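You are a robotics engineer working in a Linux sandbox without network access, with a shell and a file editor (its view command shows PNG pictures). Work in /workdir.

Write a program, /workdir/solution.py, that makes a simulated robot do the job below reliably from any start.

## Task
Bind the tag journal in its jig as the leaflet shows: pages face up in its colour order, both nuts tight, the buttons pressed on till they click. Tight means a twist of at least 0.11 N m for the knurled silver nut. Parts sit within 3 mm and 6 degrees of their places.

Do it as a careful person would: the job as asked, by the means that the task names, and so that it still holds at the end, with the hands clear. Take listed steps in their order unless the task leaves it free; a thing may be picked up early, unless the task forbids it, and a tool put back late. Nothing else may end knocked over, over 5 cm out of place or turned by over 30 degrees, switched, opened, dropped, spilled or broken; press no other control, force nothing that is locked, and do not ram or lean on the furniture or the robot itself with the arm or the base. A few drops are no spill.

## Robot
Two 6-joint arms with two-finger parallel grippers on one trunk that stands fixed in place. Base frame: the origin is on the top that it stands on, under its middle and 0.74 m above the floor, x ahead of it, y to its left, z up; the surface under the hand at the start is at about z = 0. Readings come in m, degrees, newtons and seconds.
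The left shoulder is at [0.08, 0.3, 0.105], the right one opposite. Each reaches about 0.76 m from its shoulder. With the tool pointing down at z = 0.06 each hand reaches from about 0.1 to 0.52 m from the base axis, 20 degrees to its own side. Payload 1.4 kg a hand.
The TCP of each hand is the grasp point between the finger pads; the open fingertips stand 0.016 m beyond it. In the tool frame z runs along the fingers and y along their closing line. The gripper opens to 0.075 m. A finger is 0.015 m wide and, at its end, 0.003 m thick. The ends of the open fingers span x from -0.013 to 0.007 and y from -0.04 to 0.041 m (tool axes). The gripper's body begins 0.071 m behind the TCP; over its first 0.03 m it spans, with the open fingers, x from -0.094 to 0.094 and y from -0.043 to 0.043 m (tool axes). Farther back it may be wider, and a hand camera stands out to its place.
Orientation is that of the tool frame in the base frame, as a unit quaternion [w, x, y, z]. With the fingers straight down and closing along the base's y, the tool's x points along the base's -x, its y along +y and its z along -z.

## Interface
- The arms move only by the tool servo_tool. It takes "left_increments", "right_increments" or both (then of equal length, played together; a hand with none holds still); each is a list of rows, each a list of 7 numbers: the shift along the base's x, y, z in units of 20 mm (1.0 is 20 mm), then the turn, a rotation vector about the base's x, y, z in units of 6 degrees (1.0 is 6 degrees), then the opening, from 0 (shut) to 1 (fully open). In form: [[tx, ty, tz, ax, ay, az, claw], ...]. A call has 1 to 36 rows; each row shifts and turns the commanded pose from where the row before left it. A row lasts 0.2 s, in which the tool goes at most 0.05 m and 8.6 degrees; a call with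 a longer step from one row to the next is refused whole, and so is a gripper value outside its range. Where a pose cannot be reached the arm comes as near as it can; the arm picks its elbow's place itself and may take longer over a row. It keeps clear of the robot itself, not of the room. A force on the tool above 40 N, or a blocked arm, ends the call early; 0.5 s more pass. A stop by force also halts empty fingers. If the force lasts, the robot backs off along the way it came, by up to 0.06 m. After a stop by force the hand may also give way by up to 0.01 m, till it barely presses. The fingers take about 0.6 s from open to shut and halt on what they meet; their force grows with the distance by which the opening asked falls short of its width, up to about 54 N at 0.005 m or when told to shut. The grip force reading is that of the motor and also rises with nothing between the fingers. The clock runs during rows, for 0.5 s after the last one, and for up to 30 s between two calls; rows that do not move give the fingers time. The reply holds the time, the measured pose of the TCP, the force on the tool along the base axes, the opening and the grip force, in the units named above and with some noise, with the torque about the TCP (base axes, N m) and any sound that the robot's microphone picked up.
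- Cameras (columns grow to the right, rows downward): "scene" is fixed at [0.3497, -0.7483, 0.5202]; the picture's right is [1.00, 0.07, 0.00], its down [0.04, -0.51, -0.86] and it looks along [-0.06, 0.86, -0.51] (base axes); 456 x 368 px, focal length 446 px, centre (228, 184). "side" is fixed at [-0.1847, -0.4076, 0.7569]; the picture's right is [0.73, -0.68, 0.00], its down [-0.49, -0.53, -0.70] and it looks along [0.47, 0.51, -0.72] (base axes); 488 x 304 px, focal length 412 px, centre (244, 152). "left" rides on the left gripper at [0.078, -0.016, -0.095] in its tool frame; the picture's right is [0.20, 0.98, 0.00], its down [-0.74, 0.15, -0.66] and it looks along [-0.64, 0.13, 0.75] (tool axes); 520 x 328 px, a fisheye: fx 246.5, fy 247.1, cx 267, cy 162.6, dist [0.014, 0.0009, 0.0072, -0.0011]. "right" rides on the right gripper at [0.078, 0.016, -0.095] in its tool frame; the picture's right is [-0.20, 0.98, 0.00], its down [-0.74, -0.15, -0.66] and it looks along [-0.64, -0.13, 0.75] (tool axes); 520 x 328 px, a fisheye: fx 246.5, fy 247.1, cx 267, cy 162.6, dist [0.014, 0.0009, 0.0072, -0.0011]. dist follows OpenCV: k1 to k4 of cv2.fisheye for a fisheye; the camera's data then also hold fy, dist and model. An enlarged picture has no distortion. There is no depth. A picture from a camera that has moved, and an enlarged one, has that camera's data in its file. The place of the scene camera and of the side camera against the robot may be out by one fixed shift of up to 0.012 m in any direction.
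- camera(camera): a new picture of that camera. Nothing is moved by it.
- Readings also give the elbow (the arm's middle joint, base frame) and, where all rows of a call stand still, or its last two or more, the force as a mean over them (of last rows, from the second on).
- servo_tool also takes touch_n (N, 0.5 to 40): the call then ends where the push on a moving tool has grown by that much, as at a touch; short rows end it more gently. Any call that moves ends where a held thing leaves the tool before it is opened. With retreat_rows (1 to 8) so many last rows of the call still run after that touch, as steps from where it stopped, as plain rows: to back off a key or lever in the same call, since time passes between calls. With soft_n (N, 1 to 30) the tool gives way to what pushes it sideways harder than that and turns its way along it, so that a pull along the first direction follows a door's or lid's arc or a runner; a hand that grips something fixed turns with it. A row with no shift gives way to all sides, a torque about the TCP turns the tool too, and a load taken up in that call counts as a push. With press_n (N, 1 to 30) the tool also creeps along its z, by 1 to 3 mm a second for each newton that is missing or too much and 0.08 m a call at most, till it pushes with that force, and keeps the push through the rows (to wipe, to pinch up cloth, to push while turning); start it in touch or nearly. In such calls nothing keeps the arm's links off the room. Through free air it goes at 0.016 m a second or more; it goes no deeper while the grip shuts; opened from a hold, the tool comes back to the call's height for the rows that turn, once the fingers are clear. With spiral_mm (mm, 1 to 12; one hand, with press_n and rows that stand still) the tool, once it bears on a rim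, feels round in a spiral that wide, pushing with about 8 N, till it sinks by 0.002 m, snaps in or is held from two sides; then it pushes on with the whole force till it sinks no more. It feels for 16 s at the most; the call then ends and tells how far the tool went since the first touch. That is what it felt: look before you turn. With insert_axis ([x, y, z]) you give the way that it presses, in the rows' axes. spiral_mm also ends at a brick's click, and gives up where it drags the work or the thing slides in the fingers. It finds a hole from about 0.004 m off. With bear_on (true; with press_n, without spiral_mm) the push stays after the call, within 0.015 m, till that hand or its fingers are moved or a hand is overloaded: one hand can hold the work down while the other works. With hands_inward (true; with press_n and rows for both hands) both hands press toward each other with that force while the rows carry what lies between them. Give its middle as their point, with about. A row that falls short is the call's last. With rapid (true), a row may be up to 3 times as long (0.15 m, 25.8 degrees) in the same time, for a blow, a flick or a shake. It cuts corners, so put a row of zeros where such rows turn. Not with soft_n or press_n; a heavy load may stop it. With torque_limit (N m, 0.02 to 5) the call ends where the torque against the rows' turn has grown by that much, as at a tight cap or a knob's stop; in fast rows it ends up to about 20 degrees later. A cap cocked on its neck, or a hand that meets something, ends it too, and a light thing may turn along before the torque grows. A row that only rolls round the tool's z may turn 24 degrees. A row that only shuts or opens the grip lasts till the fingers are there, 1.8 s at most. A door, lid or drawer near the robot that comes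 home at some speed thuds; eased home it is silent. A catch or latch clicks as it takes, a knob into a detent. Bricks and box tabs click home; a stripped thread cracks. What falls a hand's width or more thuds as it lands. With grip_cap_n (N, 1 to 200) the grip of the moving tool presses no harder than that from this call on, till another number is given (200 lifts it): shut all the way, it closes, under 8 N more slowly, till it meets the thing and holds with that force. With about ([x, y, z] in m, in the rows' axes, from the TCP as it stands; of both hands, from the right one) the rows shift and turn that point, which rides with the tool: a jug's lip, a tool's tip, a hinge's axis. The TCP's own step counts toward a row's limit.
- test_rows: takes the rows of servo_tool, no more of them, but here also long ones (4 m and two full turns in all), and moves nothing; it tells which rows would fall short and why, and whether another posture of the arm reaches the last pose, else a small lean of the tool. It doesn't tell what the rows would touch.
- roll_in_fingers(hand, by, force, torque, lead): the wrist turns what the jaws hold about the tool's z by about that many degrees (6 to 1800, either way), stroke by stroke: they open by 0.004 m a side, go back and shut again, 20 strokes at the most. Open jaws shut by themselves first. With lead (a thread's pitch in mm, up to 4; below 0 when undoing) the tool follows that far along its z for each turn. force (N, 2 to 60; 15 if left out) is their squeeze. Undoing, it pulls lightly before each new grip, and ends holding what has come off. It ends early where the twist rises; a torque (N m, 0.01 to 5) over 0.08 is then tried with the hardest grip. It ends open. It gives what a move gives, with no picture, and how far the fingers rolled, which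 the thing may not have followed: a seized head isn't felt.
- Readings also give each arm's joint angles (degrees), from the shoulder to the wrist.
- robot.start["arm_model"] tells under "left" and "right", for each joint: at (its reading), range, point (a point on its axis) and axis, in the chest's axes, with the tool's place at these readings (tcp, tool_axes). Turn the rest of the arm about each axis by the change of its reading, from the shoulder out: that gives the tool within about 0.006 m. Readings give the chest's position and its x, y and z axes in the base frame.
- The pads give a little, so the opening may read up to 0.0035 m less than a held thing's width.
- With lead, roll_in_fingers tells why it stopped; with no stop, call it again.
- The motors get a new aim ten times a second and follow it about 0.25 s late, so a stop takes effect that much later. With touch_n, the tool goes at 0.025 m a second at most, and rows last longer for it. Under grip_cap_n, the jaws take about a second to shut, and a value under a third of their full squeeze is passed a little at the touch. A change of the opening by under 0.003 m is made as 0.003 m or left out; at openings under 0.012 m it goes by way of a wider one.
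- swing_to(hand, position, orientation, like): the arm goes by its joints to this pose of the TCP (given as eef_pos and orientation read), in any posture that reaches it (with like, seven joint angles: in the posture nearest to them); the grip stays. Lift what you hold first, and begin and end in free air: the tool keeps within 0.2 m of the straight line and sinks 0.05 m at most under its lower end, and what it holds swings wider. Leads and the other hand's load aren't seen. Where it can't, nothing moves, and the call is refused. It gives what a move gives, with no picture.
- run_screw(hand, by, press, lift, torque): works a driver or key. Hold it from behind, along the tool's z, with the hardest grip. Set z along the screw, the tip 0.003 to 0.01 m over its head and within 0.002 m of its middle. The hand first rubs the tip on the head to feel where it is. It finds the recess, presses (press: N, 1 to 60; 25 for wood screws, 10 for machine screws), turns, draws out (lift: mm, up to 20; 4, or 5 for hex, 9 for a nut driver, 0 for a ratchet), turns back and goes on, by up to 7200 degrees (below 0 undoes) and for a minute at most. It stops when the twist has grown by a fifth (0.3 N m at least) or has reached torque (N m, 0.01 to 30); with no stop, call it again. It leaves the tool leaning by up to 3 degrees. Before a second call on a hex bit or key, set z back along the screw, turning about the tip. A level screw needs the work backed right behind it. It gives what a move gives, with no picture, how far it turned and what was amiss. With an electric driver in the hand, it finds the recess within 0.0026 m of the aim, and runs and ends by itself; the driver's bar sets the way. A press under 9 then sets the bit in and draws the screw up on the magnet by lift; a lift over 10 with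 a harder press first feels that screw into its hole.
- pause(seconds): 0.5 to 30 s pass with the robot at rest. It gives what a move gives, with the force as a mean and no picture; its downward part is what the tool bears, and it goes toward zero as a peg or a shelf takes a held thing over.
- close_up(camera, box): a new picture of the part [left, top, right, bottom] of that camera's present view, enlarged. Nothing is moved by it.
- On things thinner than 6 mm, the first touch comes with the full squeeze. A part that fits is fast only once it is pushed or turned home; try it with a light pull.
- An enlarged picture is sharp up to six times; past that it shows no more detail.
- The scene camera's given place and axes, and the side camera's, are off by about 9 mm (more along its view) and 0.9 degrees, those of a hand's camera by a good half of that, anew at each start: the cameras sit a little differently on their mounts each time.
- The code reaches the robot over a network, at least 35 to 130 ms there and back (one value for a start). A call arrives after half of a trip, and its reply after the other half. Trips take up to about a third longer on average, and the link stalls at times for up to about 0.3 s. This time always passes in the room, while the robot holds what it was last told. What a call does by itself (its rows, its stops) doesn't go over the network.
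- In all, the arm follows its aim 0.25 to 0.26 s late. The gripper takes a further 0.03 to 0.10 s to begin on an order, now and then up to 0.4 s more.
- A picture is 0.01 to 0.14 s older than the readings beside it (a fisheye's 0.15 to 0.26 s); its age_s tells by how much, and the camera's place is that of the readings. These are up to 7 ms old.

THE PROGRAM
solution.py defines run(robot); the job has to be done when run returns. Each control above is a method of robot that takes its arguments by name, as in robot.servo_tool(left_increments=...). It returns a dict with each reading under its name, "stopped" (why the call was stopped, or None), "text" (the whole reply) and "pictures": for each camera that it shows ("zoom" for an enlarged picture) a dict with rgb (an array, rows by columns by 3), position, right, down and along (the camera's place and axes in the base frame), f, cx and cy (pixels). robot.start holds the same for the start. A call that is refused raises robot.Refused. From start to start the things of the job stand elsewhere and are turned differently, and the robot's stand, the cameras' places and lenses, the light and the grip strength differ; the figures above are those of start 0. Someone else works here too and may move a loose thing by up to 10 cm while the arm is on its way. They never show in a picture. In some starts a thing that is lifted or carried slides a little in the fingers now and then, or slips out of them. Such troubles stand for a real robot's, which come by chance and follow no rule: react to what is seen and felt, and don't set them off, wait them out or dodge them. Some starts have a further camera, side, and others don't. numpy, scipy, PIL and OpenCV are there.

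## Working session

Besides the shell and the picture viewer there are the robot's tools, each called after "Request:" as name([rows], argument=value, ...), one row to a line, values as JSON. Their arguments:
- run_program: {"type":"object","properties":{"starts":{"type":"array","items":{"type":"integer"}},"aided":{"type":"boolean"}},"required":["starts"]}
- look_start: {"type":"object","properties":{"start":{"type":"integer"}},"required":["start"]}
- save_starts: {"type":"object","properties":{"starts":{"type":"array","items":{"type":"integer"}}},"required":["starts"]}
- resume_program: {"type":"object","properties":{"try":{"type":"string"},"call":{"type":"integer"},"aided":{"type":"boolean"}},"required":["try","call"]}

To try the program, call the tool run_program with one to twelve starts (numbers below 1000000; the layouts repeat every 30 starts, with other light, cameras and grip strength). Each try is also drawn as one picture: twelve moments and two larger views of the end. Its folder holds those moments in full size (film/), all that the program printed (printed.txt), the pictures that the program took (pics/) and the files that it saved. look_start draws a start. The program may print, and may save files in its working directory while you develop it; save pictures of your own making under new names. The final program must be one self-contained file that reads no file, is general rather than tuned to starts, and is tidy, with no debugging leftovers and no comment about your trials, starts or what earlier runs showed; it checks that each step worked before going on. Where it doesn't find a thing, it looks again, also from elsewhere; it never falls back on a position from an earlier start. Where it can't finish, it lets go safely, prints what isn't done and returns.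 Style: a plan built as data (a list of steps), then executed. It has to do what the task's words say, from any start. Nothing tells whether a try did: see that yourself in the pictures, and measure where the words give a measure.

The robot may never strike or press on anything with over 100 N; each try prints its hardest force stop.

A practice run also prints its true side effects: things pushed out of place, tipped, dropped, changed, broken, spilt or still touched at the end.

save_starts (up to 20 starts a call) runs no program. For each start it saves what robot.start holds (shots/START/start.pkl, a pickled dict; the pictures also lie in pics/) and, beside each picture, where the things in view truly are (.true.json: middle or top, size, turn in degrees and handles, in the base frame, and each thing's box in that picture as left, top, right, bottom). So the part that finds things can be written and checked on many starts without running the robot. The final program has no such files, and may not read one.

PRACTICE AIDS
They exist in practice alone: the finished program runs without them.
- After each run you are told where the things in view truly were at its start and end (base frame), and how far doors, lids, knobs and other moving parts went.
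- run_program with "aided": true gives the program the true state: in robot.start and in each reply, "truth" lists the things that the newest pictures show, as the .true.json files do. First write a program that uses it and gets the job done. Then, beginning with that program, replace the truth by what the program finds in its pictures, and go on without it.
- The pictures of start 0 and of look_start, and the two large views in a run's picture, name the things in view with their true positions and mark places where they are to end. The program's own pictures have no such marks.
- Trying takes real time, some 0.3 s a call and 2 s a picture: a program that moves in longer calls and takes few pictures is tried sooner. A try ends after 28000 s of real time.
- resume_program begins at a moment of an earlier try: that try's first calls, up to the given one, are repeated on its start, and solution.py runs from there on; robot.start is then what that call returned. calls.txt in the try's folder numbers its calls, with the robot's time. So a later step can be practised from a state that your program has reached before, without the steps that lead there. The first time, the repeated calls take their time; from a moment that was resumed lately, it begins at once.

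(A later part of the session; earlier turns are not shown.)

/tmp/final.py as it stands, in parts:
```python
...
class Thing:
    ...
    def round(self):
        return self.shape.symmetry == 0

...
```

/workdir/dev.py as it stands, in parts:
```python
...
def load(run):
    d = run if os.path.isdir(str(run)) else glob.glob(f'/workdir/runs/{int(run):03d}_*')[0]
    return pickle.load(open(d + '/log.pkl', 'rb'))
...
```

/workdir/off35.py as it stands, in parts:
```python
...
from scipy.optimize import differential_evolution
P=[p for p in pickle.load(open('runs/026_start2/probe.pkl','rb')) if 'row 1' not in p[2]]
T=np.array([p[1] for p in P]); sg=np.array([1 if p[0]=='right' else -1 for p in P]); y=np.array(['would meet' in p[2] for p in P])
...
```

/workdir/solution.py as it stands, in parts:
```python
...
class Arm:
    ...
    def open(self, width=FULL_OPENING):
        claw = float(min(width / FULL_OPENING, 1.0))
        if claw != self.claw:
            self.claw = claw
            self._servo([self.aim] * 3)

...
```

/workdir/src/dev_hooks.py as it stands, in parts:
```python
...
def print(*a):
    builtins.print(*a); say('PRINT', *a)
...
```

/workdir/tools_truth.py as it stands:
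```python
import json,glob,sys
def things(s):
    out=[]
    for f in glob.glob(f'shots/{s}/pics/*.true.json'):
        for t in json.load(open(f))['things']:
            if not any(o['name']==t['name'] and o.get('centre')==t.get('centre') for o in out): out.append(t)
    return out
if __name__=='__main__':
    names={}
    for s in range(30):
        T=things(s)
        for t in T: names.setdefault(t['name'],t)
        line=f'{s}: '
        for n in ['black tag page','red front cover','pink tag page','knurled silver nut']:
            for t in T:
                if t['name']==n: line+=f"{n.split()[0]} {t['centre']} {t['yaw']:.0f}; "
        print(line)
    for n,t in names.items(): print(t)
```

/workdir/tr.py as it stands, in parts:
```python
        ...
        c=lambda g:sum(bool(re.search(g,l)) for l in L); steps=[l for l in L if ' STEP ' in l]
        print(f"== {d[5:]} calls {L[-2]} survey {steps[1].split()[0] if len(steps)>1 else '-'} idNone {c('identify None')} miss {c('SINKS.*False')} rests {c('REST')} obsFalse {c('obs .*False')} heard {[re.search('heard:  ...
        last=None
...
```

View /workdir/runs/027_start37/film.png

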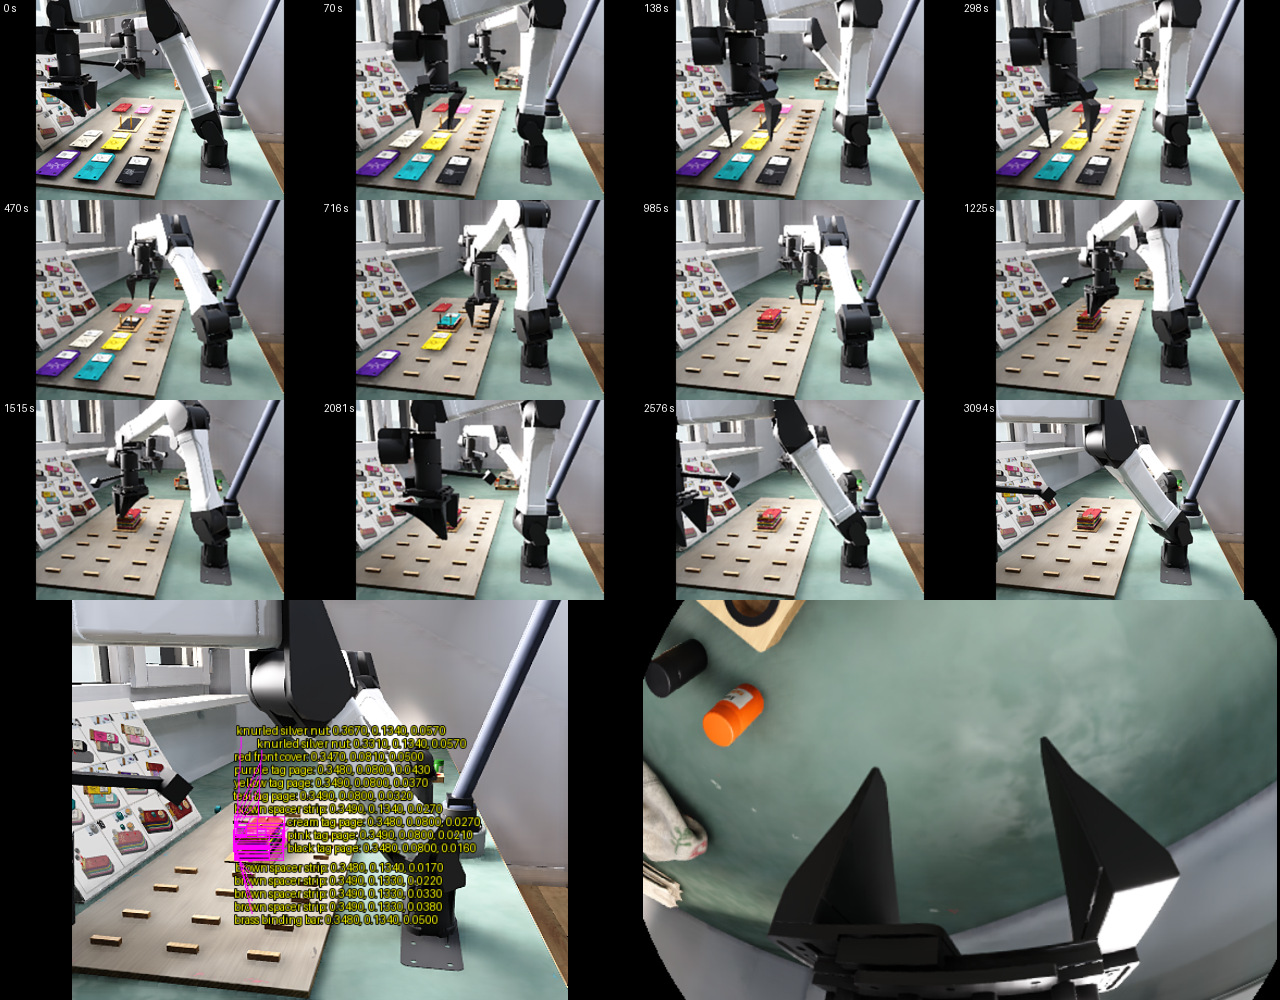

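```bash
cd /workdir && ls shots/7 shots/7/pics; cat lib.py | head -60; cat off30.py
```

```text
shots/7:
pics
start.pkl

shots/7/pics:
000_left.json
000_left.png
000_left.true.json
000_right.json
000_right.png
000_right.true.json
000_scene.json
000_scene.png
000_scene.true.json
000_side.json
000_side.png
000_side.true.json
# offline access to the solution's parts
import glob
from dev import *
from tools_truth import things as true_things
for f in sorted(glob.glob('/workdir/src/[a-h]_*.py')): exec(compile(open(f).read(), f, 'exec'))
def start_of(s): return pickle.load(open(f'/workdir/shots/{s}/start.pkl','rb'))
def chains(s):
    st=start_of(s); return {k:Chain(st['arm_model'][k],np.array(st['chest position'])) for k in('left','right')}
import io, zlib
class _Un(pickle.Unpickler):
    def persistent_load(self, p): return None
    def find_class(self, m, n): return globals()[n] if n in ('Binder','Bench','Arm','Thing','Shape','Belief','Geometry','Chain','Picture','Hands') else super().find_class(m, n)
def state(run, call=None):
    d = run if os.path.isdir(str(run)) else glob.glob(f'/workdir/runs/{int(run):03d}_*')[0]
    S = pickle.load(open(d + '/states.pkl', 'rb')); return _Un(io.BytesIO(zlib.decompress(S[call or max(S)][1]))).load()
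def view_of(b, entry):
    arm = b.bench.arms[entry[1]['camera'] == 'right']; p = Picture(pic(entry))
    arm.geometry.follow(p.read @ inverse(arm.geometry.drawn_mount)); return View(p, arm.geometry.camera, [])
def ortho(v, x0, x1, y0, y1, z, k=2):
    X, Y = np.meshgrid(np.arange(x0, x1, 1 / k), np.arange(y1, y0, -1 / k)); im = sampled(v.picture.rgb, v.project(np.dstack([X, Y, X * 0 + z]) * MM)).copy()
    for x in range(x0, x1, 20):
        for y in range(y1, y0, -20): cv2.circle(im, (int((x - x0) * k), int((y1 - y) * k)), 1, (0, 0, 255), -1)
    return im
# offline: planner on the true layouts
from lib import *
import time, types
NAMES={'black tag page':'black page','pink tag page':'pink page','cream tag page':'cream page','teal tag page':'teal page','yellow tag page':'yellow page','purple tag page':'purple page','red front cover':'red cover','brown spacer strip':'spacer','brass binding bar':'brass bar','knurled silver nut':'nut','large cream button':'cream button','small teal button':'teal button'}
REL={'black page':[(0,0)],'teal page':[(.095,0)],'purple page':[(.19,0)],'yellow page':[(.095,-.15)],'cream page':[(.19,-.15)],'pink page':[(.095,-.49)],'red cover':[(.19,-.49)],'spacer':[(-.01,-.115-.056*k) for k in range(6)],'brass bar':[(-.01,-.475)]}
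def world(s):
    b=Binder(types.SimpleNamespace(start=start_of(s))); B=b.bench; T=true_things(s)
    bl=np.array([t for t in T if t['name']=='black tag page'][0]['centre'])
    B.things.append(Thing('jig',FRAME,flat_pose(bl[0]+.105,bl[1]-.263,.013,np.pi/2)))
    for n,ps in REL.items():
        for x,y in ps:
            k=PARTS[n].kind; th=Thing(n,k.shape,flat_pose(bl[0]+x,bl[1]+y+(.0535 if k.shape.symmetry==1 else 0),.017,np.pi/2)); th.levelled=True; B.things.append(th)
            B.stands.append((TAG_STANDS if k.shape.symmetry==1 else STRIP_STAND,th.pose))
    for t in T:
        n=NAMES[t['name']]; k=PARTS[n].kind
        if k.shape.symmetry==0: B.things.append(Thing(n,k.shape,pose(t['centre'],turn(EY*t['tilt']*DEG*np.sign(t['centre'][0]-.3)))@pose(-k.shape.middle)))
    return b
if __name__=='__main__':
  for s in map(int,sys.argv[1:]):
    b=world(s); B=b.bench; jig=B.jig; out=[]; t0=time.time(); pile=0
    def do(th,seat,lift):
        for k in range(3):
            try: r,rest=b.planner.way(th,seat,lift)
            except Trouble as e: out.append(f'!!{th.name}{th.middle}'); return
            if r.cost>20 or rest is not None: out.append(f"{th.name[:8]}:{r.arm.side[0]}{r.cost:.0f}/{slant(r.start):.0f}"+(f'>({rest[0,3]:.2f},{rest[1,3]:.2f})' if rest is not None else ''))
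            if rest is None: break
            th.local=rest
        th.local=seat; th.fitted=True
    for n in LAYERS:
        th=min([t for t in B.named(n) if t.loose],key=lambda t:-t.pose[1,3]); do(th,raised(jig.pose,pile+.003),.06-pile); th.local=raised(jig.pose,pile); pile+=th.kind.height
    for th,y in zip(B.named('nut'),(.018,-.018)): do(th,jig.pose@pose((0,y,.044)),.02)
    for n in STUD_X:
        for th in B.named(n): do(th,jig.pose@pose((STUD_X[n]*MM,0,.037)),.02)
    print(s,f'{time.time()-t0:.0f}s',*out)
```

```bash
cd /workdir && cat > off36.py <<'E'
from lib import *
for s in range(30):
    try: T=true_things(s)
    except Exception as e: print(s,e); continue
    bl=[t for t in T if t['name']=='black tag page']
    print(s, np.round(bl[0]['centre'][:2],3) if bl else None, ' | '.join(f"{t['name'].split()[-2][:5] if 'button' in t['name'] else 'nut'} {np.round(np.array(t['centre'])*1000).astype(int).tolist()} t{t['tilt']:.0f}" for t in T if 'nut' in t['name'] or 'button' in t['name']))
E
python off36.py; cat tools_truth.py; ./tr.py 27:37 0..175 -g identify | cut -c1-110 | awk '{printf "%s;", $0} END{print ""}' | sed 's/identify//g' | cut -c1-5000
```

```text
0 [0.24 0.29] nut [110, 1, 6] t0 | nut [65, -100, 6] t0
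1 [0.24 0.1 ] nut [254, -571, 15] t0 | nut [177, -560, 7] t90
2 [0.24 0.24] nut [164, -76, 6] t0 | nut [132, -256, 6] t0
3 [0.24 0.2 ] nut [165, -77, 6] t0 | nut [109, -183, 6] t0
4 [0.24 0.29] nut [284, -422, 7] t90 | nut [219, -362, 15] t0
5 [0.24 0.29] nut [194, -262, 15] t0 | nut [267, -135, 15] t0
6 [0.24 0.29] nut [156, 65, 6] t0 | nut [286, -251, 15] t0
7 [0.24 0.4 ] nut [120, 95, 6] t0 | nut [173, -160, 6] t0
8 [0.24 0.29] nut [286, -125, 15] t0 | nut [218, -368, 15] t0
9 [0.24 0.4 ] nut [148, 34, 6] t0 | nut [299, -267, 15] t0
10 [0.24 0.2 ] nut [272, -406, 15] t0 | nut [256, -456, 15] t0
11 [0.24 0.2 ] nut [168, -44, 6] t0 | nut [251, -490, 15] t0
12 [0.24 0.24] nut [146, -164, 6] t0 | nut [257, -190, 15] t0
13 [0.24 0.34] nut [164, 104, 6] t0 | nut [295, -315, 15] t0
14 [0.24 0.4 ] nut [119, -124, 6] t0 | nut [273, -244, 15] t0
15 [0.24 0.29] nut [292, -334, 15] t0 | nut [203, -139, 15] t0
16 [0.24 0.1 ] cream [361, -492, 14] t0 | teal [399, -587, 14] t0
17 [0.19 0.24] nut [188, -404, 15] t0 | cream [418, -451, 14] t0
18 [0.24 0.4 ] nut [204, -244, 15] t0 | nut [205, -40, 15] t0
19 [0.24 0.29] nut [140, -220, 6] t0 | nut [196, -240, 15] t0
20 [0.24 0.2 ] nut [226, -511, 15] t0 | nut [164, -502, 6] t0
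21 [0.19 0.34] nut [215, -255, 15] t0 | nut [137, -82, 15] t0
22 [0.24 0.29] nut [274, -396, 15] t0 | nut [119, -95, 6] t0
23 [0.24 0.2 ] nut [171, -120, 6] t0 | nut [167, -301, 6] t0
24 [0.24 0.29] nut [288, -377, 15] t0 | nut [169, -196, 6] t0
25 [0.24 0.4 ] nut [100, 88, 6] t0 | nut [234, -37, 15] t0
26 [0.24 0.34] nut [214, -177, 15] t0 | nut [118, -38, 6] t0
27 [0.24 0.2 ] nut [163, -219, 6] t0 | nut [189, -337, 15] t0
28 [0.24 0.1 ] nut [282, -544, 15] t0 | nut [287, -302, 15] t0
29 [0.24 0.29] nut [272, -143, 15] t0 | nut [108, -116, 6] t0
import json,glob,sys
def things(s):
    out=[]
    for f in glob.glob(f'shots/{s}/pics/*.true.json'):
        for t in json.load(open(f))['things']:
            if not any(o['name']==t['name'] and o.get('centre')==t.get('centre') for o in out): out.append(t)
    return out
if __name__=='__main__':
    names={}
    for s in range(30):
        T=things(s)
        for t in T: names.setdefault(t['name'],t)
        line=f'{s}: '
        for n in ['black tag page','red front cover','pink tag page','knurled silver nut']:
            for t in T:
                if t['name']==n: line+=f"{n.split()[0]} {t['centre']} {t['yaw']:.0f}; "
        print(line)
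    for n,t in names.items(): print(t)
[4]  jig [341.7 130.3 3.9] [0.96, 0.96] ;[5]  yellow page [347.5 298.9 17.6] [0.93, 0.93] T[-6,0,0] y-90 t0;[6]  cream page [446.0 291.8 11.9] [0.82, 0.81] T[-8,7,4] y-90 t0;[7]  spacer [237.5 231.3 15.4] [1.0, 1.0, 1.0] T[-5,-8,0] y-90 t0;[8]  None [470.3 351.0 6.5] [0.7, 0.68, 0.61] ;[9]  None [256.3 177.0 6.5] [0.75, 0.75, 0.63] ;[10]  None [398.3 193.0 6.5] [0.6, 0.56, 0.55] ;[11]  None [208.3 175.0 6.5] [0.58, 0.57, 0.55] ;[12]  None [264.3 283.0 6.5] [0.75, 0.74, 0.72] ;[15]  pink page [336.4 -37.8 16.6] [0.93, 0.93] T[1,-5,0] y-90 t0;[16]  spacer [233.1 116.1 15.8] [1.0, 1.0, 1.0] T[-1,-5,0] y-90 t0;[17]  nut [127.2 102.5 6.5] [0.85, 0.85, 0.31] T[-5,-7,-4] y-107 t0;[18]  None [245.2 60.5 6.5] [0.7, 0.58, 0.57] ;[19]  None [251.2 -1.5 6.5] [0.65, 0.63, 0.61] ;[20]  None [207.2 56.5 6.5] [0.55, 0.55, 0.55] ;[23]  None [434.9 -40.1 14.1] [0.76] ;[24]  red cover [434.7 -39.9 12.9] [0.92, 0.92] T[1,-4,3] y-90 t0;[25]  spacer [232.7 2.8 14.9] [1.0, 1.0, 1.0] T[0,-4,0] y-90 t0;[26]  brass bar [232.4 -79.0 13.1] [0.85, 0.85, 0.85] T[0,-4,0] y-90 t0;[27]  None [392.7 -94.3 6.5] [0.52, 0.51, 0.51] ;[30]  spacer [232.6 282.6 13.9] [1.0, 1.0] T[2,0,1] y-90 t0;[31]  spacer [233.1 169.0 13.8] [1.0, 1.0] T[3,0,0] y-90 t0;[34]  black page [240.5 447.4 16.0] [0.92, 0.91] T[2,1,1] y-90 t0;[35]  purple page [431.3 446.7 15.8] [0.93, 0.93] T[2,2,0] y-90 t0;[36]  teal page [335.9 446.8 16.3] [0.92, 0.91] T[2,2,1] y-90 t0;[40]  nut [181.2 -170.2 6.5] [0.85, 0.85, 0.79] T[2,3,1] y83 t0;[41]  cream button [351.2 -308.2 6.5] [1.0, 1.0, 1.0] ;[46]  spacer [226.0 55.6 15.9] [1.0, 1.0] T[7,1,0] y-90 t0;[51]  None [114.6 83.5 7.0] [0.36, 0.34, 0.28] ;[54]  None [314.8 -319.8 7.0] [0.33, 0.33, 0.3] ;[55]  None [172.8 -313.8 7.0] [0.4, 0.31, 0.21] ;[58]  None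 [311.4 -319.0 7.0] [0.36, 0.33, 0.33] ;[63]  None [197.2 -641.1 7.0] [0.58, 0.57, 0.33] ;[64]  None [237.2 -595.1 7.0] [0.36, 0.36, 0.33] ;[65]  None [213.2 -621.1 7.0] [0.47, 0.36, 0.31] ;[68]  None [485.1 -318.5 7.0] [0.59, 0.42, 0.26] ;[73]  None [510.4 -162.6 7.0] [0.35, 0.35, 0.33] ;[83]  None [162.2 -624.3 7.0] [0.49, 0.47, 0.33] ;[84]  None [218.2 -624.3 7.0] [0.45, 0.41, 0.4] ;[112]  None [121.1 85.6 7.0] [0.4, 0.37, 0.27] ;[117]  None [173.2 -312.5 7.0] [0.43, 0.32, 0.18] ;[120]  None [314.5 -317.8 7.0] [0.37, 0.32, 0.3] ;[125]  None [199.2 -643.7 7.0] [0.59, 0.44, 0.33] ;[126]  None [239.2 -599.7 7.0] [0.33, 0.32, 0.31] ;[127]  None [213.2 -621.7 7.0] [0.47, 0.3, 0.3] ;[134]  None [510.9 -163.0 7.0] [0.47, 0.32, 0.31] ;[144]  None [151.4 -641.3 7.0] [0.42, 0.41, 0.38] ;[145]  None [163.4 -627.3 7.0] [0.6, 0.42, 0.32] ;[148]  None [250.1 -704.3 7.0] [0.35, 0.33, 0.32] ;[149]  None [238.1 -724.3 7.0] [0.63, 0.54, 0.53] ;[162]  None [550.0 236.9 7.0] [0.63, 0.63, 0.59] ;[169]  None [190.6 114.6 7.0] [0.35, 0.35, 0.34] ;[173]  None [185.5 469.1 7.0] [0.35, 0.34, 0.34] ;
```

```bash
cd /workdir && ./show.py 27:37 39 45 53 54 55 57 58 62 63 64 65 67 68 72 73 -raw -c 4 -s 0.7
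```

```text
(no output)
```

View /workdir/pics/m.png

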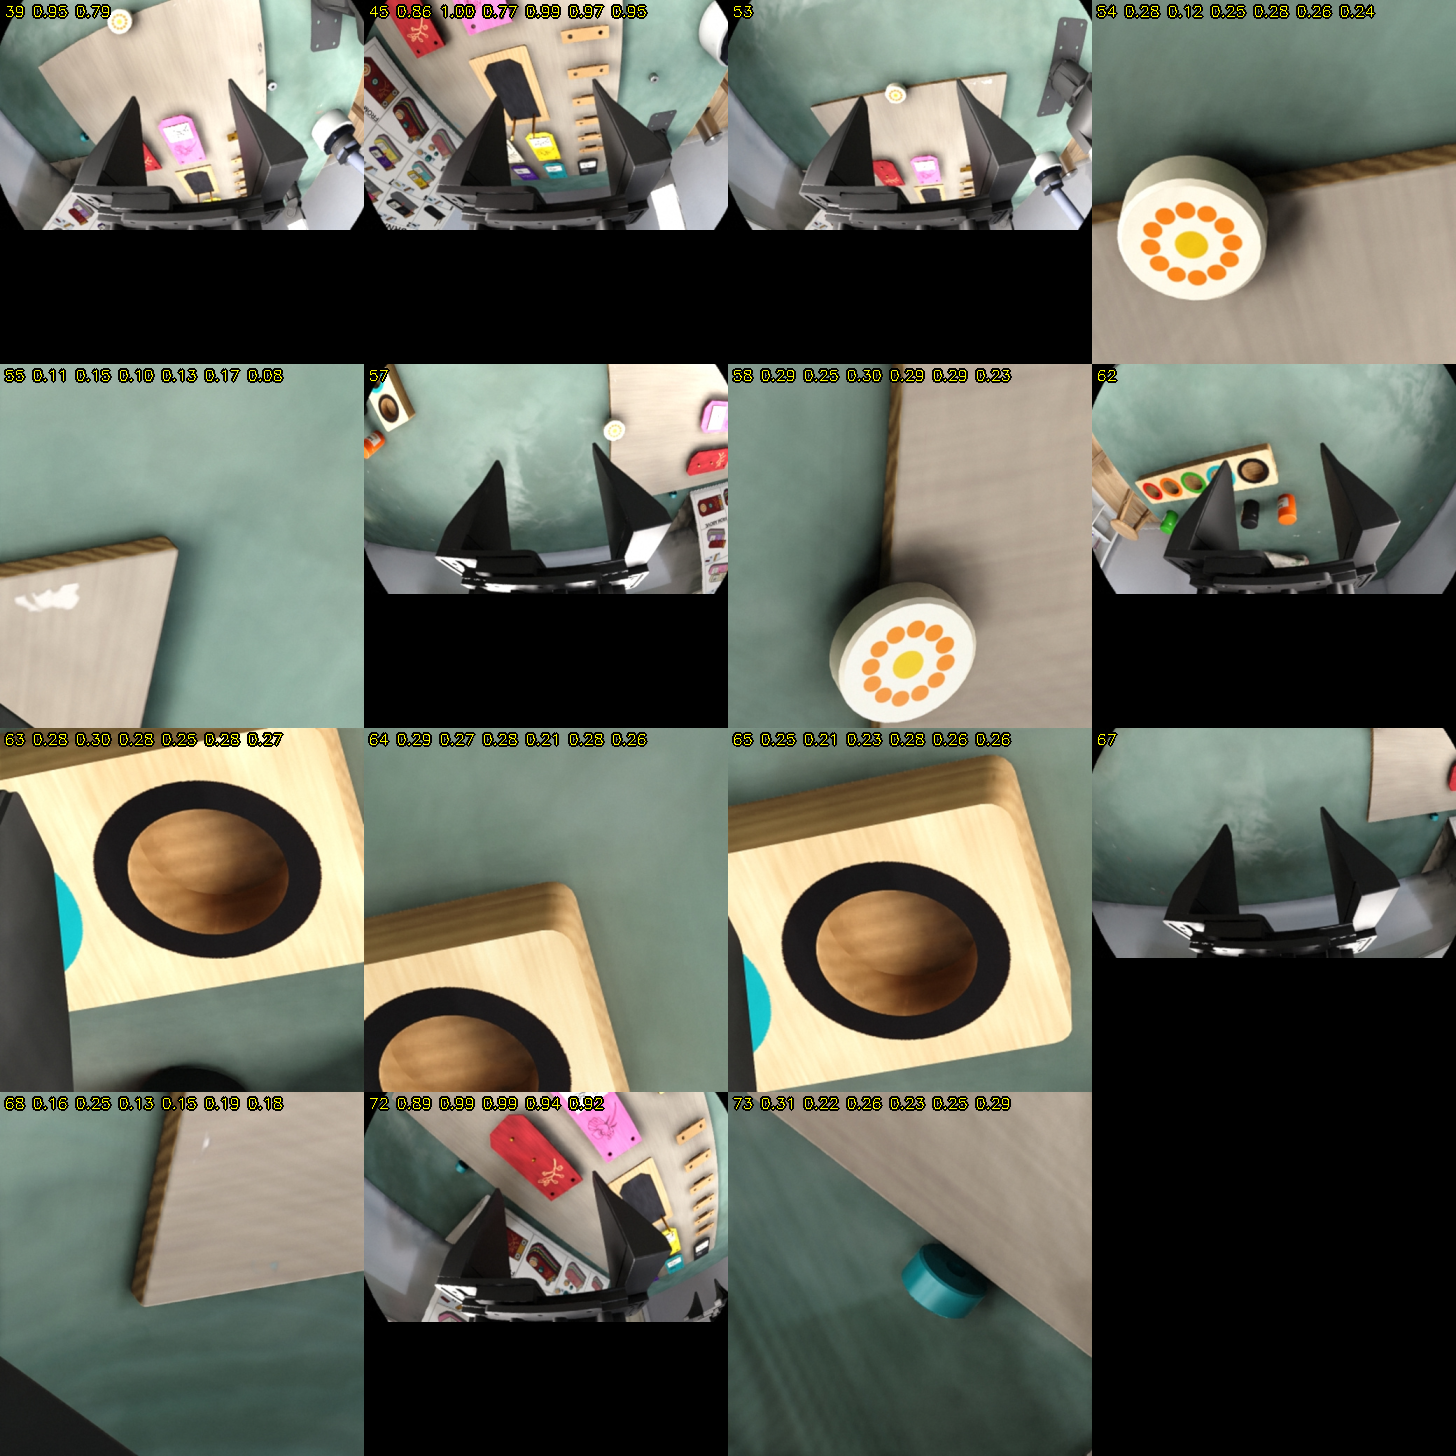

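```bash
cd /workdir && ./tr.py 27:46 540..622 -w 200 | cut -c1-190
```

```text
[540] servo r 4 tool [339.4 -157.1 68.1] lag [0.3 -0.5 1.1] F [-3 -1 1] Mz 0.01 op 55.5 20.7
[541] servo r 3 tool [339.4 -156.8 67.7] lag [0.3 -0.2 0.7] F [-4 -2 0] Mz 0.03 op 66.3 0.0
[542] servo r 7 tool [340.2 -155.9 92.2] lag [0.8 0.8 -0.4] F [-1 -1 -2] Mz 0.06 op 66.3 0.1
[543] obs r brass bar True q98 sh0.75 chi3 [-1.2 -0.3 1.1 -0.2 -0.2 -0.1] at [337.6 -157.1 50.3] T[11,-9,-1] y90 t1
[543] SEATED brass bar [-0.8 -0.0 0.7 -0.1 -0.2 -0.0]
[543] STATE 543 (15, 'thread the brass bar on the posts')
[543] STEP set on the first nut
[543] WAY nut [168.8 -352.6 8.6] [-35.9 -6.0 43.9] right cost 92 z [0.4 18.6 -53.9] x [-1.0 0.2] op 34 
[544] servo r 23 tool [166.5 -357.1 78.1] lag [-1.8 0.2 0.3] F [0 0 2] Mz 0.04 op 66.3 0.0
[545] servo r 3 tool [167.7 -356.6 77.7] lag [0.3 0.6 -0.3] F [0 0 0] Mz 0.01 op 34.4 0.0
[547] obs r nut True q93 sh1.00 chi0 [0.0 0.6 -1.0 -0.5 0.4 0.0] at [172.0 -351.7 3.8] T[5,-6,1] y-20 t38
[548] servo r 7 tool [167.6 -356.5 50.4] lag [-0.5 0.5 2.3] F [0 0 2] Mz 0.04 op 34.4 0.1
[549] obs r nut True q91 sh1.00 chi0 [0.3 0.1 -0.3 0.1 0.5 0.4] at [172.0 -351.6 3.8] T[5,-6,1] y-20 t38
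[550] servo r 15 tool [167.0 -356.2 49.5] lag [-0.8 0.9 25.2] F [0 0 1] Mz -0.02 op 34.4 0.1
[551] obs r nut True q93 sh1.00 chi0 [0.2 0.0 -0.1 -0.1 0.5 0.1] at [172.0 -351.6 3.8] T[5,-6,1] y-20 t38
[552] servo r 17 tool [167.0 -356.0 49.7] lag [-0.9 1.0 27.4] F [0 0 1] Mz 0.04 op 34.4 0.0
[553] servo r 5 200 tool [167.5 -355.6 49.2] lag [0.1 0.9 13.2] F [1 -2 1] Mz 0.02 op 0.0 37.8
[553] PRINT set on the first nut: the fingers did not close on the nut
[554] servo l 7 tool [269.7 459.5 125.5] lag [0.2 -0.2 0.4] F [2 1 0] Mz 0.0 op 65.5 0.0
[555] servo r 3 tool [167.4 -355.9 49.3] lag [-0.0 0.6 13.3] F [0 0 0] Mz 0.05 op 10.1 0.1
[556] servo r 11 tool [168.8 -355.5 109.0] lag [1.5 0.2 11.6] F [1 -1 -1] Mz 0.01 op 10.1 0.1
[557] servo r 3 tool [168.8 -355.5 109.0] lag [0.8 0.1 5.8] F [1 -1 -1] Mz 0.05 op 10.1 0.1
[558] servo r 7 tool [166.8 -355.3 106.2] lag [-0.5 0.6 8.8] F [2 0 1] Mz -0.05 op 10.1 0.0
[559] servo r 3 tool [166.7 -355.3 106.2] lag [-0.4 0.3 4.4] F [1 0 1] Mz -0.06 op 10.1 0.2
[560] servo r 7 tool [167.5 -355.2 101.5] lag [0.2 0.7 4.1] F [1 -1 1] Mz 0.0 op 10.1 0.1
[560] WAY nut [168.6 -352.2 8.1] [-35.5 -5.9 44.2] right cost 112 z [11.9 30.7 -46.5] x [-0.8 0.6] op 24 
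[561] servo r 11 tool [164.1 -361.4 76.5] lag [-1.3 -1.1 1.1] F [0 0 1] Mz 0.02 op 10.1 0.0
[562] servo r 3 tool [163.8 -360.9 76.5] lag [-0.9 -0.0 0.5] F [1 -2 1] Mz 0.04 op 23.9 0.0
[564] obs r nut True q93 sh1.00 chi0 [0.3 -0.6 -0.4 0.3 -0.1 0.1] at [172.1 -351.7 3.8] T[5,-6,1] y-20 t38
[565] servo r 7 tool [164.5 -360.8 68.3] lag [0.0 0.0 0.0] F [-2 0 0] Mz 0.07 op 23.9 0.0 right hand out of reach, approached as far as the arm can: row 2 (row 2: the arm would mee
[566] obs r nut True q96 sh1.00 chi1 [0.4 0.4 -0.1 -0.5 0.5 -0.1] at [172.2 -351.7 3.9] T[5,-6,1] y-20 t38
[567] servo r 25 tool [164.3 -360.6 68.0] lag [-0.6 -0.4 45.5] F [-1 0 1] Mz 0.02 op 23.9 0.1
[568] obs r nut True q94 sh0.98 chi0 [0.3 0.1 -0.5 -0.1 0.2 -0.2] at [172.2 -351.6 3.8] T[5,-6,1] y-20 t38
[569] servo r 27 tool [164.5 -360.6 68.0] lag [-0.5 -0.5 47.4] F [0 0 1] Mz 0.05 op 23.9 0.0
[570] servo r 5 200 tool [164.5 -360.5 67.7] lag [-0.2 -0.1 23.4] F [-1 1 0] Mz 0.01 op 0.0 43.3
[570] PRINT set on the first nut: the fingers did not close on the nut
[571] servo l 7 tool [269.6 459.5 126.1] lag [-0.1 -0.1 0.5] F [0 0 0] Mz -0.03 op 65.5 0.1
[572] servo r 3 tool [164.5 -360.9 67.8] lag [-0.2 -0.5 23.5] F [-1 1 0] Mz 0.04 op 10.1 0.1
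[573] servo r 10 tool [165.0 -362.2 117.7] lag [0.6 -1.3 21.7] F [0 0 -2] Mz 0.02 op 10.1 0.0
[574] servo r 3 tool [165.0 -362.3 117.7] lag [0.3 -0.8 10.9] F [0 0 -2] Mz 0.03 op 10.1 0.1
[575] servo r 7 tool [163.2 -360.5 110.2] lag [-1.2 0.4 14.2] F [-1 0 1] Mz 0.01 op 10.1 0.0
[576] servo r 3 tool [163.2 -360.5 110.1] lag [-0.6 0.2 7.0] F [0 0 1] Mz -0.02 op 10.1 0.1
[577] servo r 7 tool [165.1 -361.3 103.1] lag [0.7 -0.5 7.1] F [0 -1 2] Mz 0.02 op 10.1 0.1
[578] servo r 3 tool [165.1 -361.3 103.1] lag [0.3 -0.2 3.6] F [-1 -1 1] Mz 0.0 op 10.1 0.0
[578] PRINT set on the first nut: the right arm did not get where it was to go
[579] servo l 7 tool [269.7 459.4 126.1] lag [0.1 -0.1 -0.0] F [-2 -1 -1] Mz 0.01 op 65.5 0.0
[580] servo r 7 tool [165.8 -362.2 104.9] lag [0.7 -0.9 1.8] F [0 -1 -2] Mz 0.02 op 10.1 0.0
[580] WAY nut [168.8 -352.2 8.1] [-35.5 -5.9 44.2] right cost 113 z [-0.1 18.5 -53.9] x [-1.0 0.2] op 34 
[581] servo r 11 tool [168.2 -355.2 78.8] lag [-0.4 1.9 1.4] F [1 -1 1] Mz -0.05 op 10.1 0.0
[582] servo r 3 tool [167.9 -355.2 78.6] lag [-0.4 0.9 0.5] F [0 -1 0] Mz -0.02 op 34.0 0.1
[584] obs r nut True q96 sh1.00 chi0 [-0.1 0.1 -0.4 -0.2 -0.3 -0.0] at [172.1 -351.6 3.8] T[5,-6,1] y-20 t38
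[585] servo r 7 tool [168.4 -357.5 49.1] lag [-0.1 -0.5 1.0] F [1 1 1] Mz -0.07 op 34.0 0.0
[586] obs r nut True q89 sh1.00 chi1 [0.1 -0.3 -0.4 0.5 -0.1 0.4] at [172.1 -351.7 3.7] T[5,-6,1] y-20 t38
[587] servo r 15 tool [168.4 -357.4 44.9] lag [0.2 -0.4 20.7] F [0 2 1] Mz -0.02 op 34.0 0.2
[588] obs r nut True q90 sh1.00 chi0 [0.3 -0.2 -0.4 0.6 0.2 0.1] at [172.1 -351.7 3.7] T[5,-6,1] y-20 t38
[589] servo r 15 tool [168.9 -358.0 43.6] lag [0.6 -0.9 21.4] F [0 1 2] Mz -0.05 op 34.0 0.0
[590] servo r 5 200 tool [168.8 -358.2 43.6] lag [0.2 -0.7 10.7] F [-1 2 0] Mz -0.04 op 0.0 42.6
[590] PRINT set on the first nut: the fingers did not close on the nut
[591] servo l 7 tool [269.9 459.6 126.3] lag [0.2 0.2 0.2] F [0 0 0] Mz -0.01 op 65.5 0.1
[592] servo r 3 tool [169.0 -358.3 43.6] lag [0.4 -0.8 10.7] F [-2 2 0] Mz -0.03 op 10.1 0.1
[593] servo r 11 tool [169.9 -359.9 107.3] lag [1.0 -1.5 9.8] F [1 -1 -1] Mz -0.04 op 10.1 0.0
[594] servo r 3 tool [169.9 -359.9 107.3] lag [0.5 -0.7 4.9] F [1 -1 -1] Mz -0.06 op 10.1 0.1
[595] servo r 7 tool [168.4 -357.8 103.9] lag [-0.4 0.6 6.4] F [1 -3 1] Mz 0.01 op 10.1 0.0
[596] servo r 3 tool [168.4 -357.8 103.8] lag [-0.2 0.3 3.1] F [1 -2 1] Mz -0.01 op 10.1 0.0
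[597] servo r 7 tool [167.0 -358.8 100.7] lag [-1.9 -0.4 3.2] F [1 0 2] Mz 0.01 op 10.1 0.1
[597] WAY nut [168.7 -352.3 7.9] [-35.5 -6.0 44.2] right cost 133 z [11.8 30.7 -46.5] x [-0.8 0.6] op 24 
[598] servo r 11 tool [165.0 -360.6 77.2] lag [-0.4 -0.2 1.9] F [0 0 2] Mz 0.04 op 10.1 0.0
[599] servo r 3 tool [165.3 -360.7 77.2] lag [0.1 -0.2 0.9] F [0 1 1] Mz 0.06 op 23.9 0.0
[601] obs r nut True q93 sh1.00 chi0 [0.2 -0.2 -0.6 -0.0 -0.2 0.1] at [172.1 -351.8 3.6] T[5,-6,1] y-20 t38
[602] servo r 8 tool [165.3 -361.4 67.0] lag [0.0 0.0 0.0] F [0 1 2] Mz 0.01 op 23.9 0.2 right hand out of reach, approached as far as the arm can: row 3 (row 3: the arm would mee
[603] obs r nut True q93 sh1.00 chi0 [-0.0 -0.2 -0.2 0.2 -0.2 0.2] at [172.1 -351.8 3.6] T[5,-6,1] y-20 t38
[604] servo r 25 tool [165.0 -361.1 66.8] lag [0.0 -0.8 44.6] F [0 0 1] Mz 0.01 op 23.9 0.0
[605] obs r nut True q95 sh1.00 chi0 [0.1 -0.1 -0.3 0.2 -0.3 0.0] at [172.0 -351.8 3.5] T[5,-6,1] y-20 t38
[606] servo r 27 tool [164.7 -361.1 65.3] lag [-0.3 -0.8 45.1] F [0 1 1] Mz -0.01 op 23.9 0.1
[607] servo r 5 200 tool [164.8 -360.9 65.0] lag [-0.0 -0.1 22.3] F [-1 1 0] Mz 0.04 op 0.0 43.1
[607] PRINT set on the first nut: the fingers did not close on the nut
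[607] STEP take the hands away
[608] servo l 7 tool [269.8 459.6 126.3] lag [-0.1 -0.0 -0.0] F [0 0 0] Mz -0.01 op 65.5 0.1
[609] servo r 3 tool [164.8 -360.9 65.2] lag [-0.0 -0.2 22.5] F [1 -2 0] Mz -0.01 op 10.1 0.1
[610] servo r 10 tool [165.9 -361.7 116.6] lag [1.4 -0.7 20.7] F [0 -1 -2] Mz 0.02 op 10.1 0.0
[611] servo r 3 tool [166.0 -361.8 116.6] lag [0.8 -0.5 10.3] F [0 -1 -2] Mz 0.0 op 10.1 0.1
[612] servo r 7 tool [165.0 -360.1 108.0] lag [0.4 0.8 12.0] F [-1 0 2] Mz 0.0 op 10.1 0.1
[613] servo r 3 tool [165.0 -360.1 108.0] lag [0.2 0.4 6.0] F [-1 0 1] Mz 0.05 op 10.1 0.0
[614] servo r 7 tool [164.0 -360.4 102.4] lag [-0.6 0.6 6.4] F [0 0 2] Mz 0.02 op 10.1 0.0
[615] servo r 3 tool [164.0 -360.3 102.3] lag [-0.3 0.4 3.1] F [0 0 1] Mz 0.02 op 10.1 0.0
[615] PRINT take the hands away: the right arm did not get where it was to go
[616] servo l 7 tool [270.2 459.5 127.1] lag [0.4 -0.2 0.8] F [-2 -1 -2] Mz 0.03 op 65.5 0.0
[617] servo r 7 tool [164.5 -361.0 103.5] lag [0.4 -0.7 1.2] F [0 0 -2] Mz 0.02 op 10.1 0.0
[618] servo l 7 tool [270.3 459.5 127.2] lag [0.1 0.1 0.2] F [-1 -1 -1] Mz -0.01 op 65.5 0.0
[619] servo r 7 tool [164.9 -362.0 104.0] lag [0.4 -1.1 0.5] F [0 2 -1] Mz -0.04 op 10.1 0.0
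[620] servo l 3 tool [270.5 459.6 127.2] lag [0.3 0.0 0.1] F [0 0 0] Mz 0.0 op 74.5 0.0
[621] servo r 28 tool [269.6 -458.8 125.4] lag [-0.4 1.3 0.3] F [-1 0 -1] Mz -0.07 op 10.1 0.0
[622] servo r 3 tool [270.5 -459.8 125.2] lag [0.7 -0.3 0.1] F [2 -2 1] Mz -0.03 op 75.0 0.1
[622] PRINT Not done: set on the first nut; run the first nut down; set on the second nut; tighten the second nut; tighten the first nut; press on the teal button; press on the cream button
[622] cpu 206
```

```bash
cd /workdir && ./show.py 27:46 545..551 583..588 -c 4 -s 0.7 -best
```

```text
(no output)
```

View /workdir/pics/m.png

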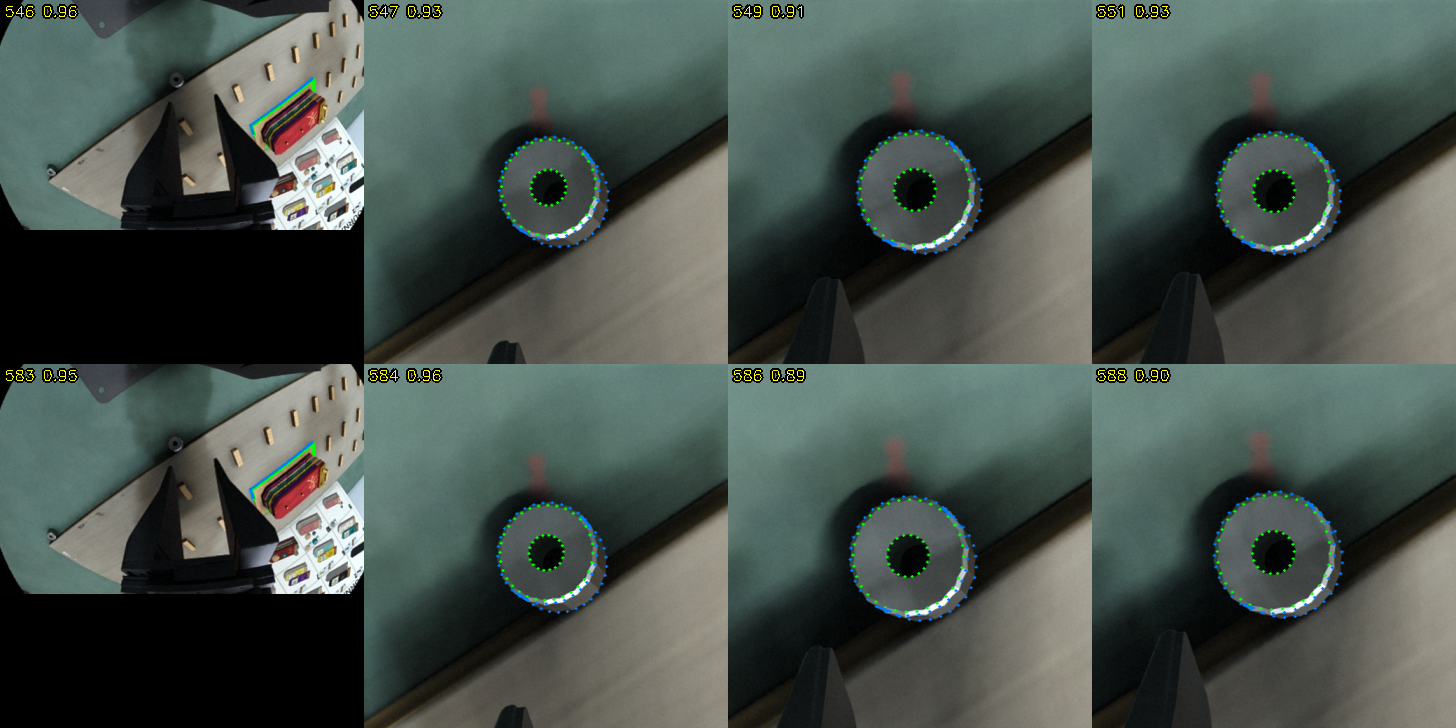

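```bash
cd /workdir && cat > /tmp/a.py <<'E'
from lib import *
L=load('runs/027_start46')
for i in (548,550,565,567):
    print(i,[l for l in L[i][2]['text'].split('\n') if not l.startswith(('left_','chest','truth'))]); print({k:v for k,v in L[i][2].items() if not k.startswith(('left_','right_','chest','truth','text','pictures'))})
P=pickle.load(open('runs/026_start2/probe.pkl','rb')); print(len(P)); print(P[0]); 
import collections,re
c=collections.Counter(re.sub(r'[-\d.]+','#',p[-1] if isinstance(p[-1],str) else str(p[-1]))[:400] for p in P)
for k,v in c.most_common(12): print(v,k)
E
PYTHONPATH=. python /tmp/a.py; cat off35.py; tail -40 runs/026_start2/solution.py
```

```text
from lib import *
from scipy.optimize import differential_evolution
P=[p for p in pickle.load(open('runs/026_start2/probe.pkl','rb')) if 'row 1' not in p[2]]
T=np.array([p[1] for p in P]); sg=np.array([1 if p[0]=='right' else -1 for p in P]); y=np.array(['would meet' in p[2] for p in P])
def cyl(p,c,r,h): return np.maximum(np.linalg.norm(p[...,:2]-c,axis=-1)-r,p[...,2]-h)
def margin(v):
    B=np.array([(0,0,0,14),(-44,0,v[10],v[0]),(-44,0,-130,v[0]),(-44,0,-175,v[0]),(v[1],v[2],v[3],v[4]),(0,30,-50,v[5]),(0,-30,-50,v[5])],float)
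    C=B[None,:,:3]*np.c_[np.ones(len(sg)),sg,np.ones(len(sg))][:,None]
    W=np.einsum('nij,nkj->nki',T[:,:3,:3],C)+T[:,None,:3,3]*1e3
    d=np.min([cyl(W,(60,-300),v[6],v[7]),cyl(W,(0,0),v[8],400),cyl(W,(0,0),52,42)],axis=0)
    return (d-B[:,3]).min(1)-(sg<0)*v[9]
f=lambda v: np.mean(np.where(y,3,1)/(1+np.exp(np.clip(margin(v)*np.where(y,-1,1)/2,-30,30))))
for seed in (1,2):
    r=differential_evolution(f,[(30,70),(50,110),(-20,40),(-130,-60),(5,45),(0,25),(40,70),(80,250),(15,50),(0,30),(-110,-60)],seed=seed,maxiter=200,tol=1e-4)
    m=margin(r.x); print(r.x.round(),'missed',np.sort(m[y&(m>0)]).round(),'over',np.sort(m[~y&(m<0)]).round())
    DEV.setdefault('states', {})[n] = (tag, zlib.compress(f.getvalue())); pickle.dump(DEV['states'], open('states.pkl', 'wb'))
    say('STATE', n, tag)
def restore():
    DEV['base'] = STATE_CALL
    b = _Un(io.BytesIO(zlib.decompress(base64.b64decode(STATE)))).load()
    for t in b.bench.things:
        t.shape = FRAME if t.name == 'jig' else t.kind.shape
    b.posts.shape, b.stud.shape = POSTS, STUD
    return b
_run = run
def _resume(robot):
    b = restore(); undone = list(itertools.dropwhile(b.achieves, PLAN[STATE_STEP:STATE_END]))
    b.achieves(LAST_STEP); print('undone', [s.title for s in undone])
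def run(robot): dev_run(robot, _resume if 'STATE' in globals() else _run)

def _probe(robot):
    b = Binder(robot); B = b.bench; rng = np.random.default_rng(0); out = []
    def test(arm, T, via):
        path = [arm.aim, via, T]
        rows = [(between(a, c) / ROW_UNITS).tolist() + [0.45] for a, c in zip(path, path[1:])]
        try: r = robot.test_rows(**{arm.side + '_increments': rows})
        except robot.Refused as e: say('refused', e); return
        out.append((arm.side, T, r['text'], r['wall'])); pickle.dump(out, open('probe.pkl', 'wb'))
    def batch(arm, centre, rs, az, n):
        k = 0; t0 = time.time()
        for _ in range(5000):
            a = rng.uniform(*az) * DEG; d = np.array([np.cos(a), np.sin(a), 0])
            p = np.r_[centre, rng.choice([.018, .05, .1])] + d * rng.uniform(*rs)
            T = pose(p, hand_down(arm.easy_heading(p) + rng.uniform(-112, 112) * DEG, rng.choice([0, rng.uniform(-40, 40)]) * DEG))
            if arm.chain.slack(T) < 3 * DEG: continue
            test(arm, T, arm._eased(shifted(T, d * .08 + EZ * .02))); k += 1
            if k >= n or time.time() - t0 > 240: break
    L, R = B.arms
    B.park(L); R.open(.034); L.open(.034); R.travel(pose((.27, -.2, .11), hand_down(R.easy_heading(np.array([.27, -.2, 0])))))
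    batch(R, (.06, -.3), (.07, .17), (0, 60), 200)
    R.travel(pose((.2, -.08, .11), hand_down(R.easy_heading(np.array([.2, -.08, 0])))))
    batch(R, (0, 0), (.07, .14), (-80, 20), 100)
    B.park(R); L.travel(pose((.22, -.1, .11), hand_down(L.easy_heading(np.array([.22, -.1, 0])), 20 * DEG)))
    batch(L, (.06, -.3), (.07, .13), (10, 90), 60)
def run(robot): dev_run(robot, _probe)Traceback (most recent call last):
  File "/tmp/a.py", line 1, in <module>
    from lib import *
  File "/workdir/lib.py", line 3, in <module>
    from dev import *
  File "/workdir/dev.py", line 1, in <module>
    import pickle, glob, sys, os, cv2, numpy as np
ModuleNotFoundError: No module named 'cv2'
```

```bash
cd /workdir && cp /tmp/a.py off37.py && python off37.py
```

```text
548 ['time_s: 893.2', 'right_eef_pos: [0.1713, -0.3632, 0.0521]', 'right_orientation: [-0.011, 0.12, 0.979, 0.164]', 'right_force: [-1.1, 0.3, 0.9]', 'right_mean force: [-0.16, 0.15, 2.1]', 'right_moment: [0.0, 0.01, 0.04]', 'right_opening: 0.0344', 'right_finger_force: 0.1', 'right_joint angles: [-40.1, -9.8, 0.0, 133.5, 67.9, 75.0, -27.7]', 'right_elbow: [0.0411, -0.2838, 0.3651]', "right joints allow a turn about the tool's z of: [0.0, -90.0]"]
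{'stopped': None, 'time_s': 893.2, "right joints allow a turn about the tool's z of": [0.0, -90.0], 'wall': 1.1577799320220947}
550 ['time_s: 897.0', 'right_eef_pos: [0.1708, -0.3628, 0.0513]', 'right_orientation: [-0.012, 0.119, 0.979, 0.164]', 'right_force: [0.2, -0.2, 0.4]', 'right_mean force: [0.13, -0.43, 1.01]', 'right_moment: [-0.03, 0.02, -0.02]', 'right_opening: 0.0344', 'right_finger_force: 0.1', 'right_joint angles: [-40.1, -9.8, 0.0, 133.7, 67.8, 75.0, -27.7]', 'right_elbow: [0.0411, -0.2838, 0.3651]', "right joints allow a turn about the tool's z of: [0.0, -90.0]"]
{'stopped': None, 'time_s': 897.0, "right joints allow a turn about the tool's z of": [0.0, -90.0], 'wall': 2.1629116535186768}
565 ['time_s: 946.4', 'right_eef_pos: [0.167, -0.3677, 0.0693]', 'right_orientation: [0.018, 0.325, 0.898, 0.296]', 'right_force: [-1.7, 0.4, 0.1]', 'right_moment: [0.02, 0.06, 0.07]', 'right_opening: 0.0239', 'right_finger_force: 0.0', 'right_joint angles: [-60.0, -3.2, 0.0, 130.6, 75.0, 62.9, -25.6]', 'right_elbow: [0.0631, -0.304, 0.3692]', "right hand out of reach, approached as far as the arm can: row 2 (row 2: the arm would meet the robot's body; short by 0.004 m and 0.0 degrees)", "right joints allow a turn about the tool's z of: [130.0, -90.0]"]
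{'stopped': None, 'time_s': 946.4, 'right hand out of reach, approached as far as the arm can': "row 2 (row 2: the arm would meet the robot's body; short by 0.004 m and 0.0 degrees)", "right joints allow a turn about the tool's z of": [130.0, -90.0], 'wall': 0.5886993408203125}
567 ['time_s: 952.2', 'right_eef_pos: [0.1669, -0.3676, 0.0692]', 'right_orientation: [0.017, 0.325, 0.898, 0.296]', 'right_force: [-0.7, 1.1, 0.6]', 'right_mean force: [-0.87, 0.12, 0.74]', 'right_moment: [-0.01, 0.05, 0.02]', 'right_opening: 0.0239', 'right_finger_force: 0.1', 'right_joint angles: [-60.0, -3.2, 0.0, 130.6, 75.0, 62.9, -25.6]', 'right_elbow: [0.0631, -0.305, 0.369]', "right joints allow a turn about the tool's z of: [130.0, -90.0]"]
{'stopped': None, 'time_s': 952.2, "right joints allow a turn about the tool's z of": [130.0, -90.0], 'wall': 4.166918039321899}
360
('right', array([[-0.34,  0.94,  0.  ,  0.12],
       [ 0.94,  0.34,  0.  , -0.25],
       [ 0.  ,  0.  , -1.  ,  0.05],
       [ 0.  ,  0.  ,  0.  ,  1.  ]]), "right hand would fall short: row 2 (row 2: the arm would meet the robot's body; short by 0.04 m and 0.0 degrees; no clear posture reaches the last pose from here)", 0.1154623031616211)
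360 #
```

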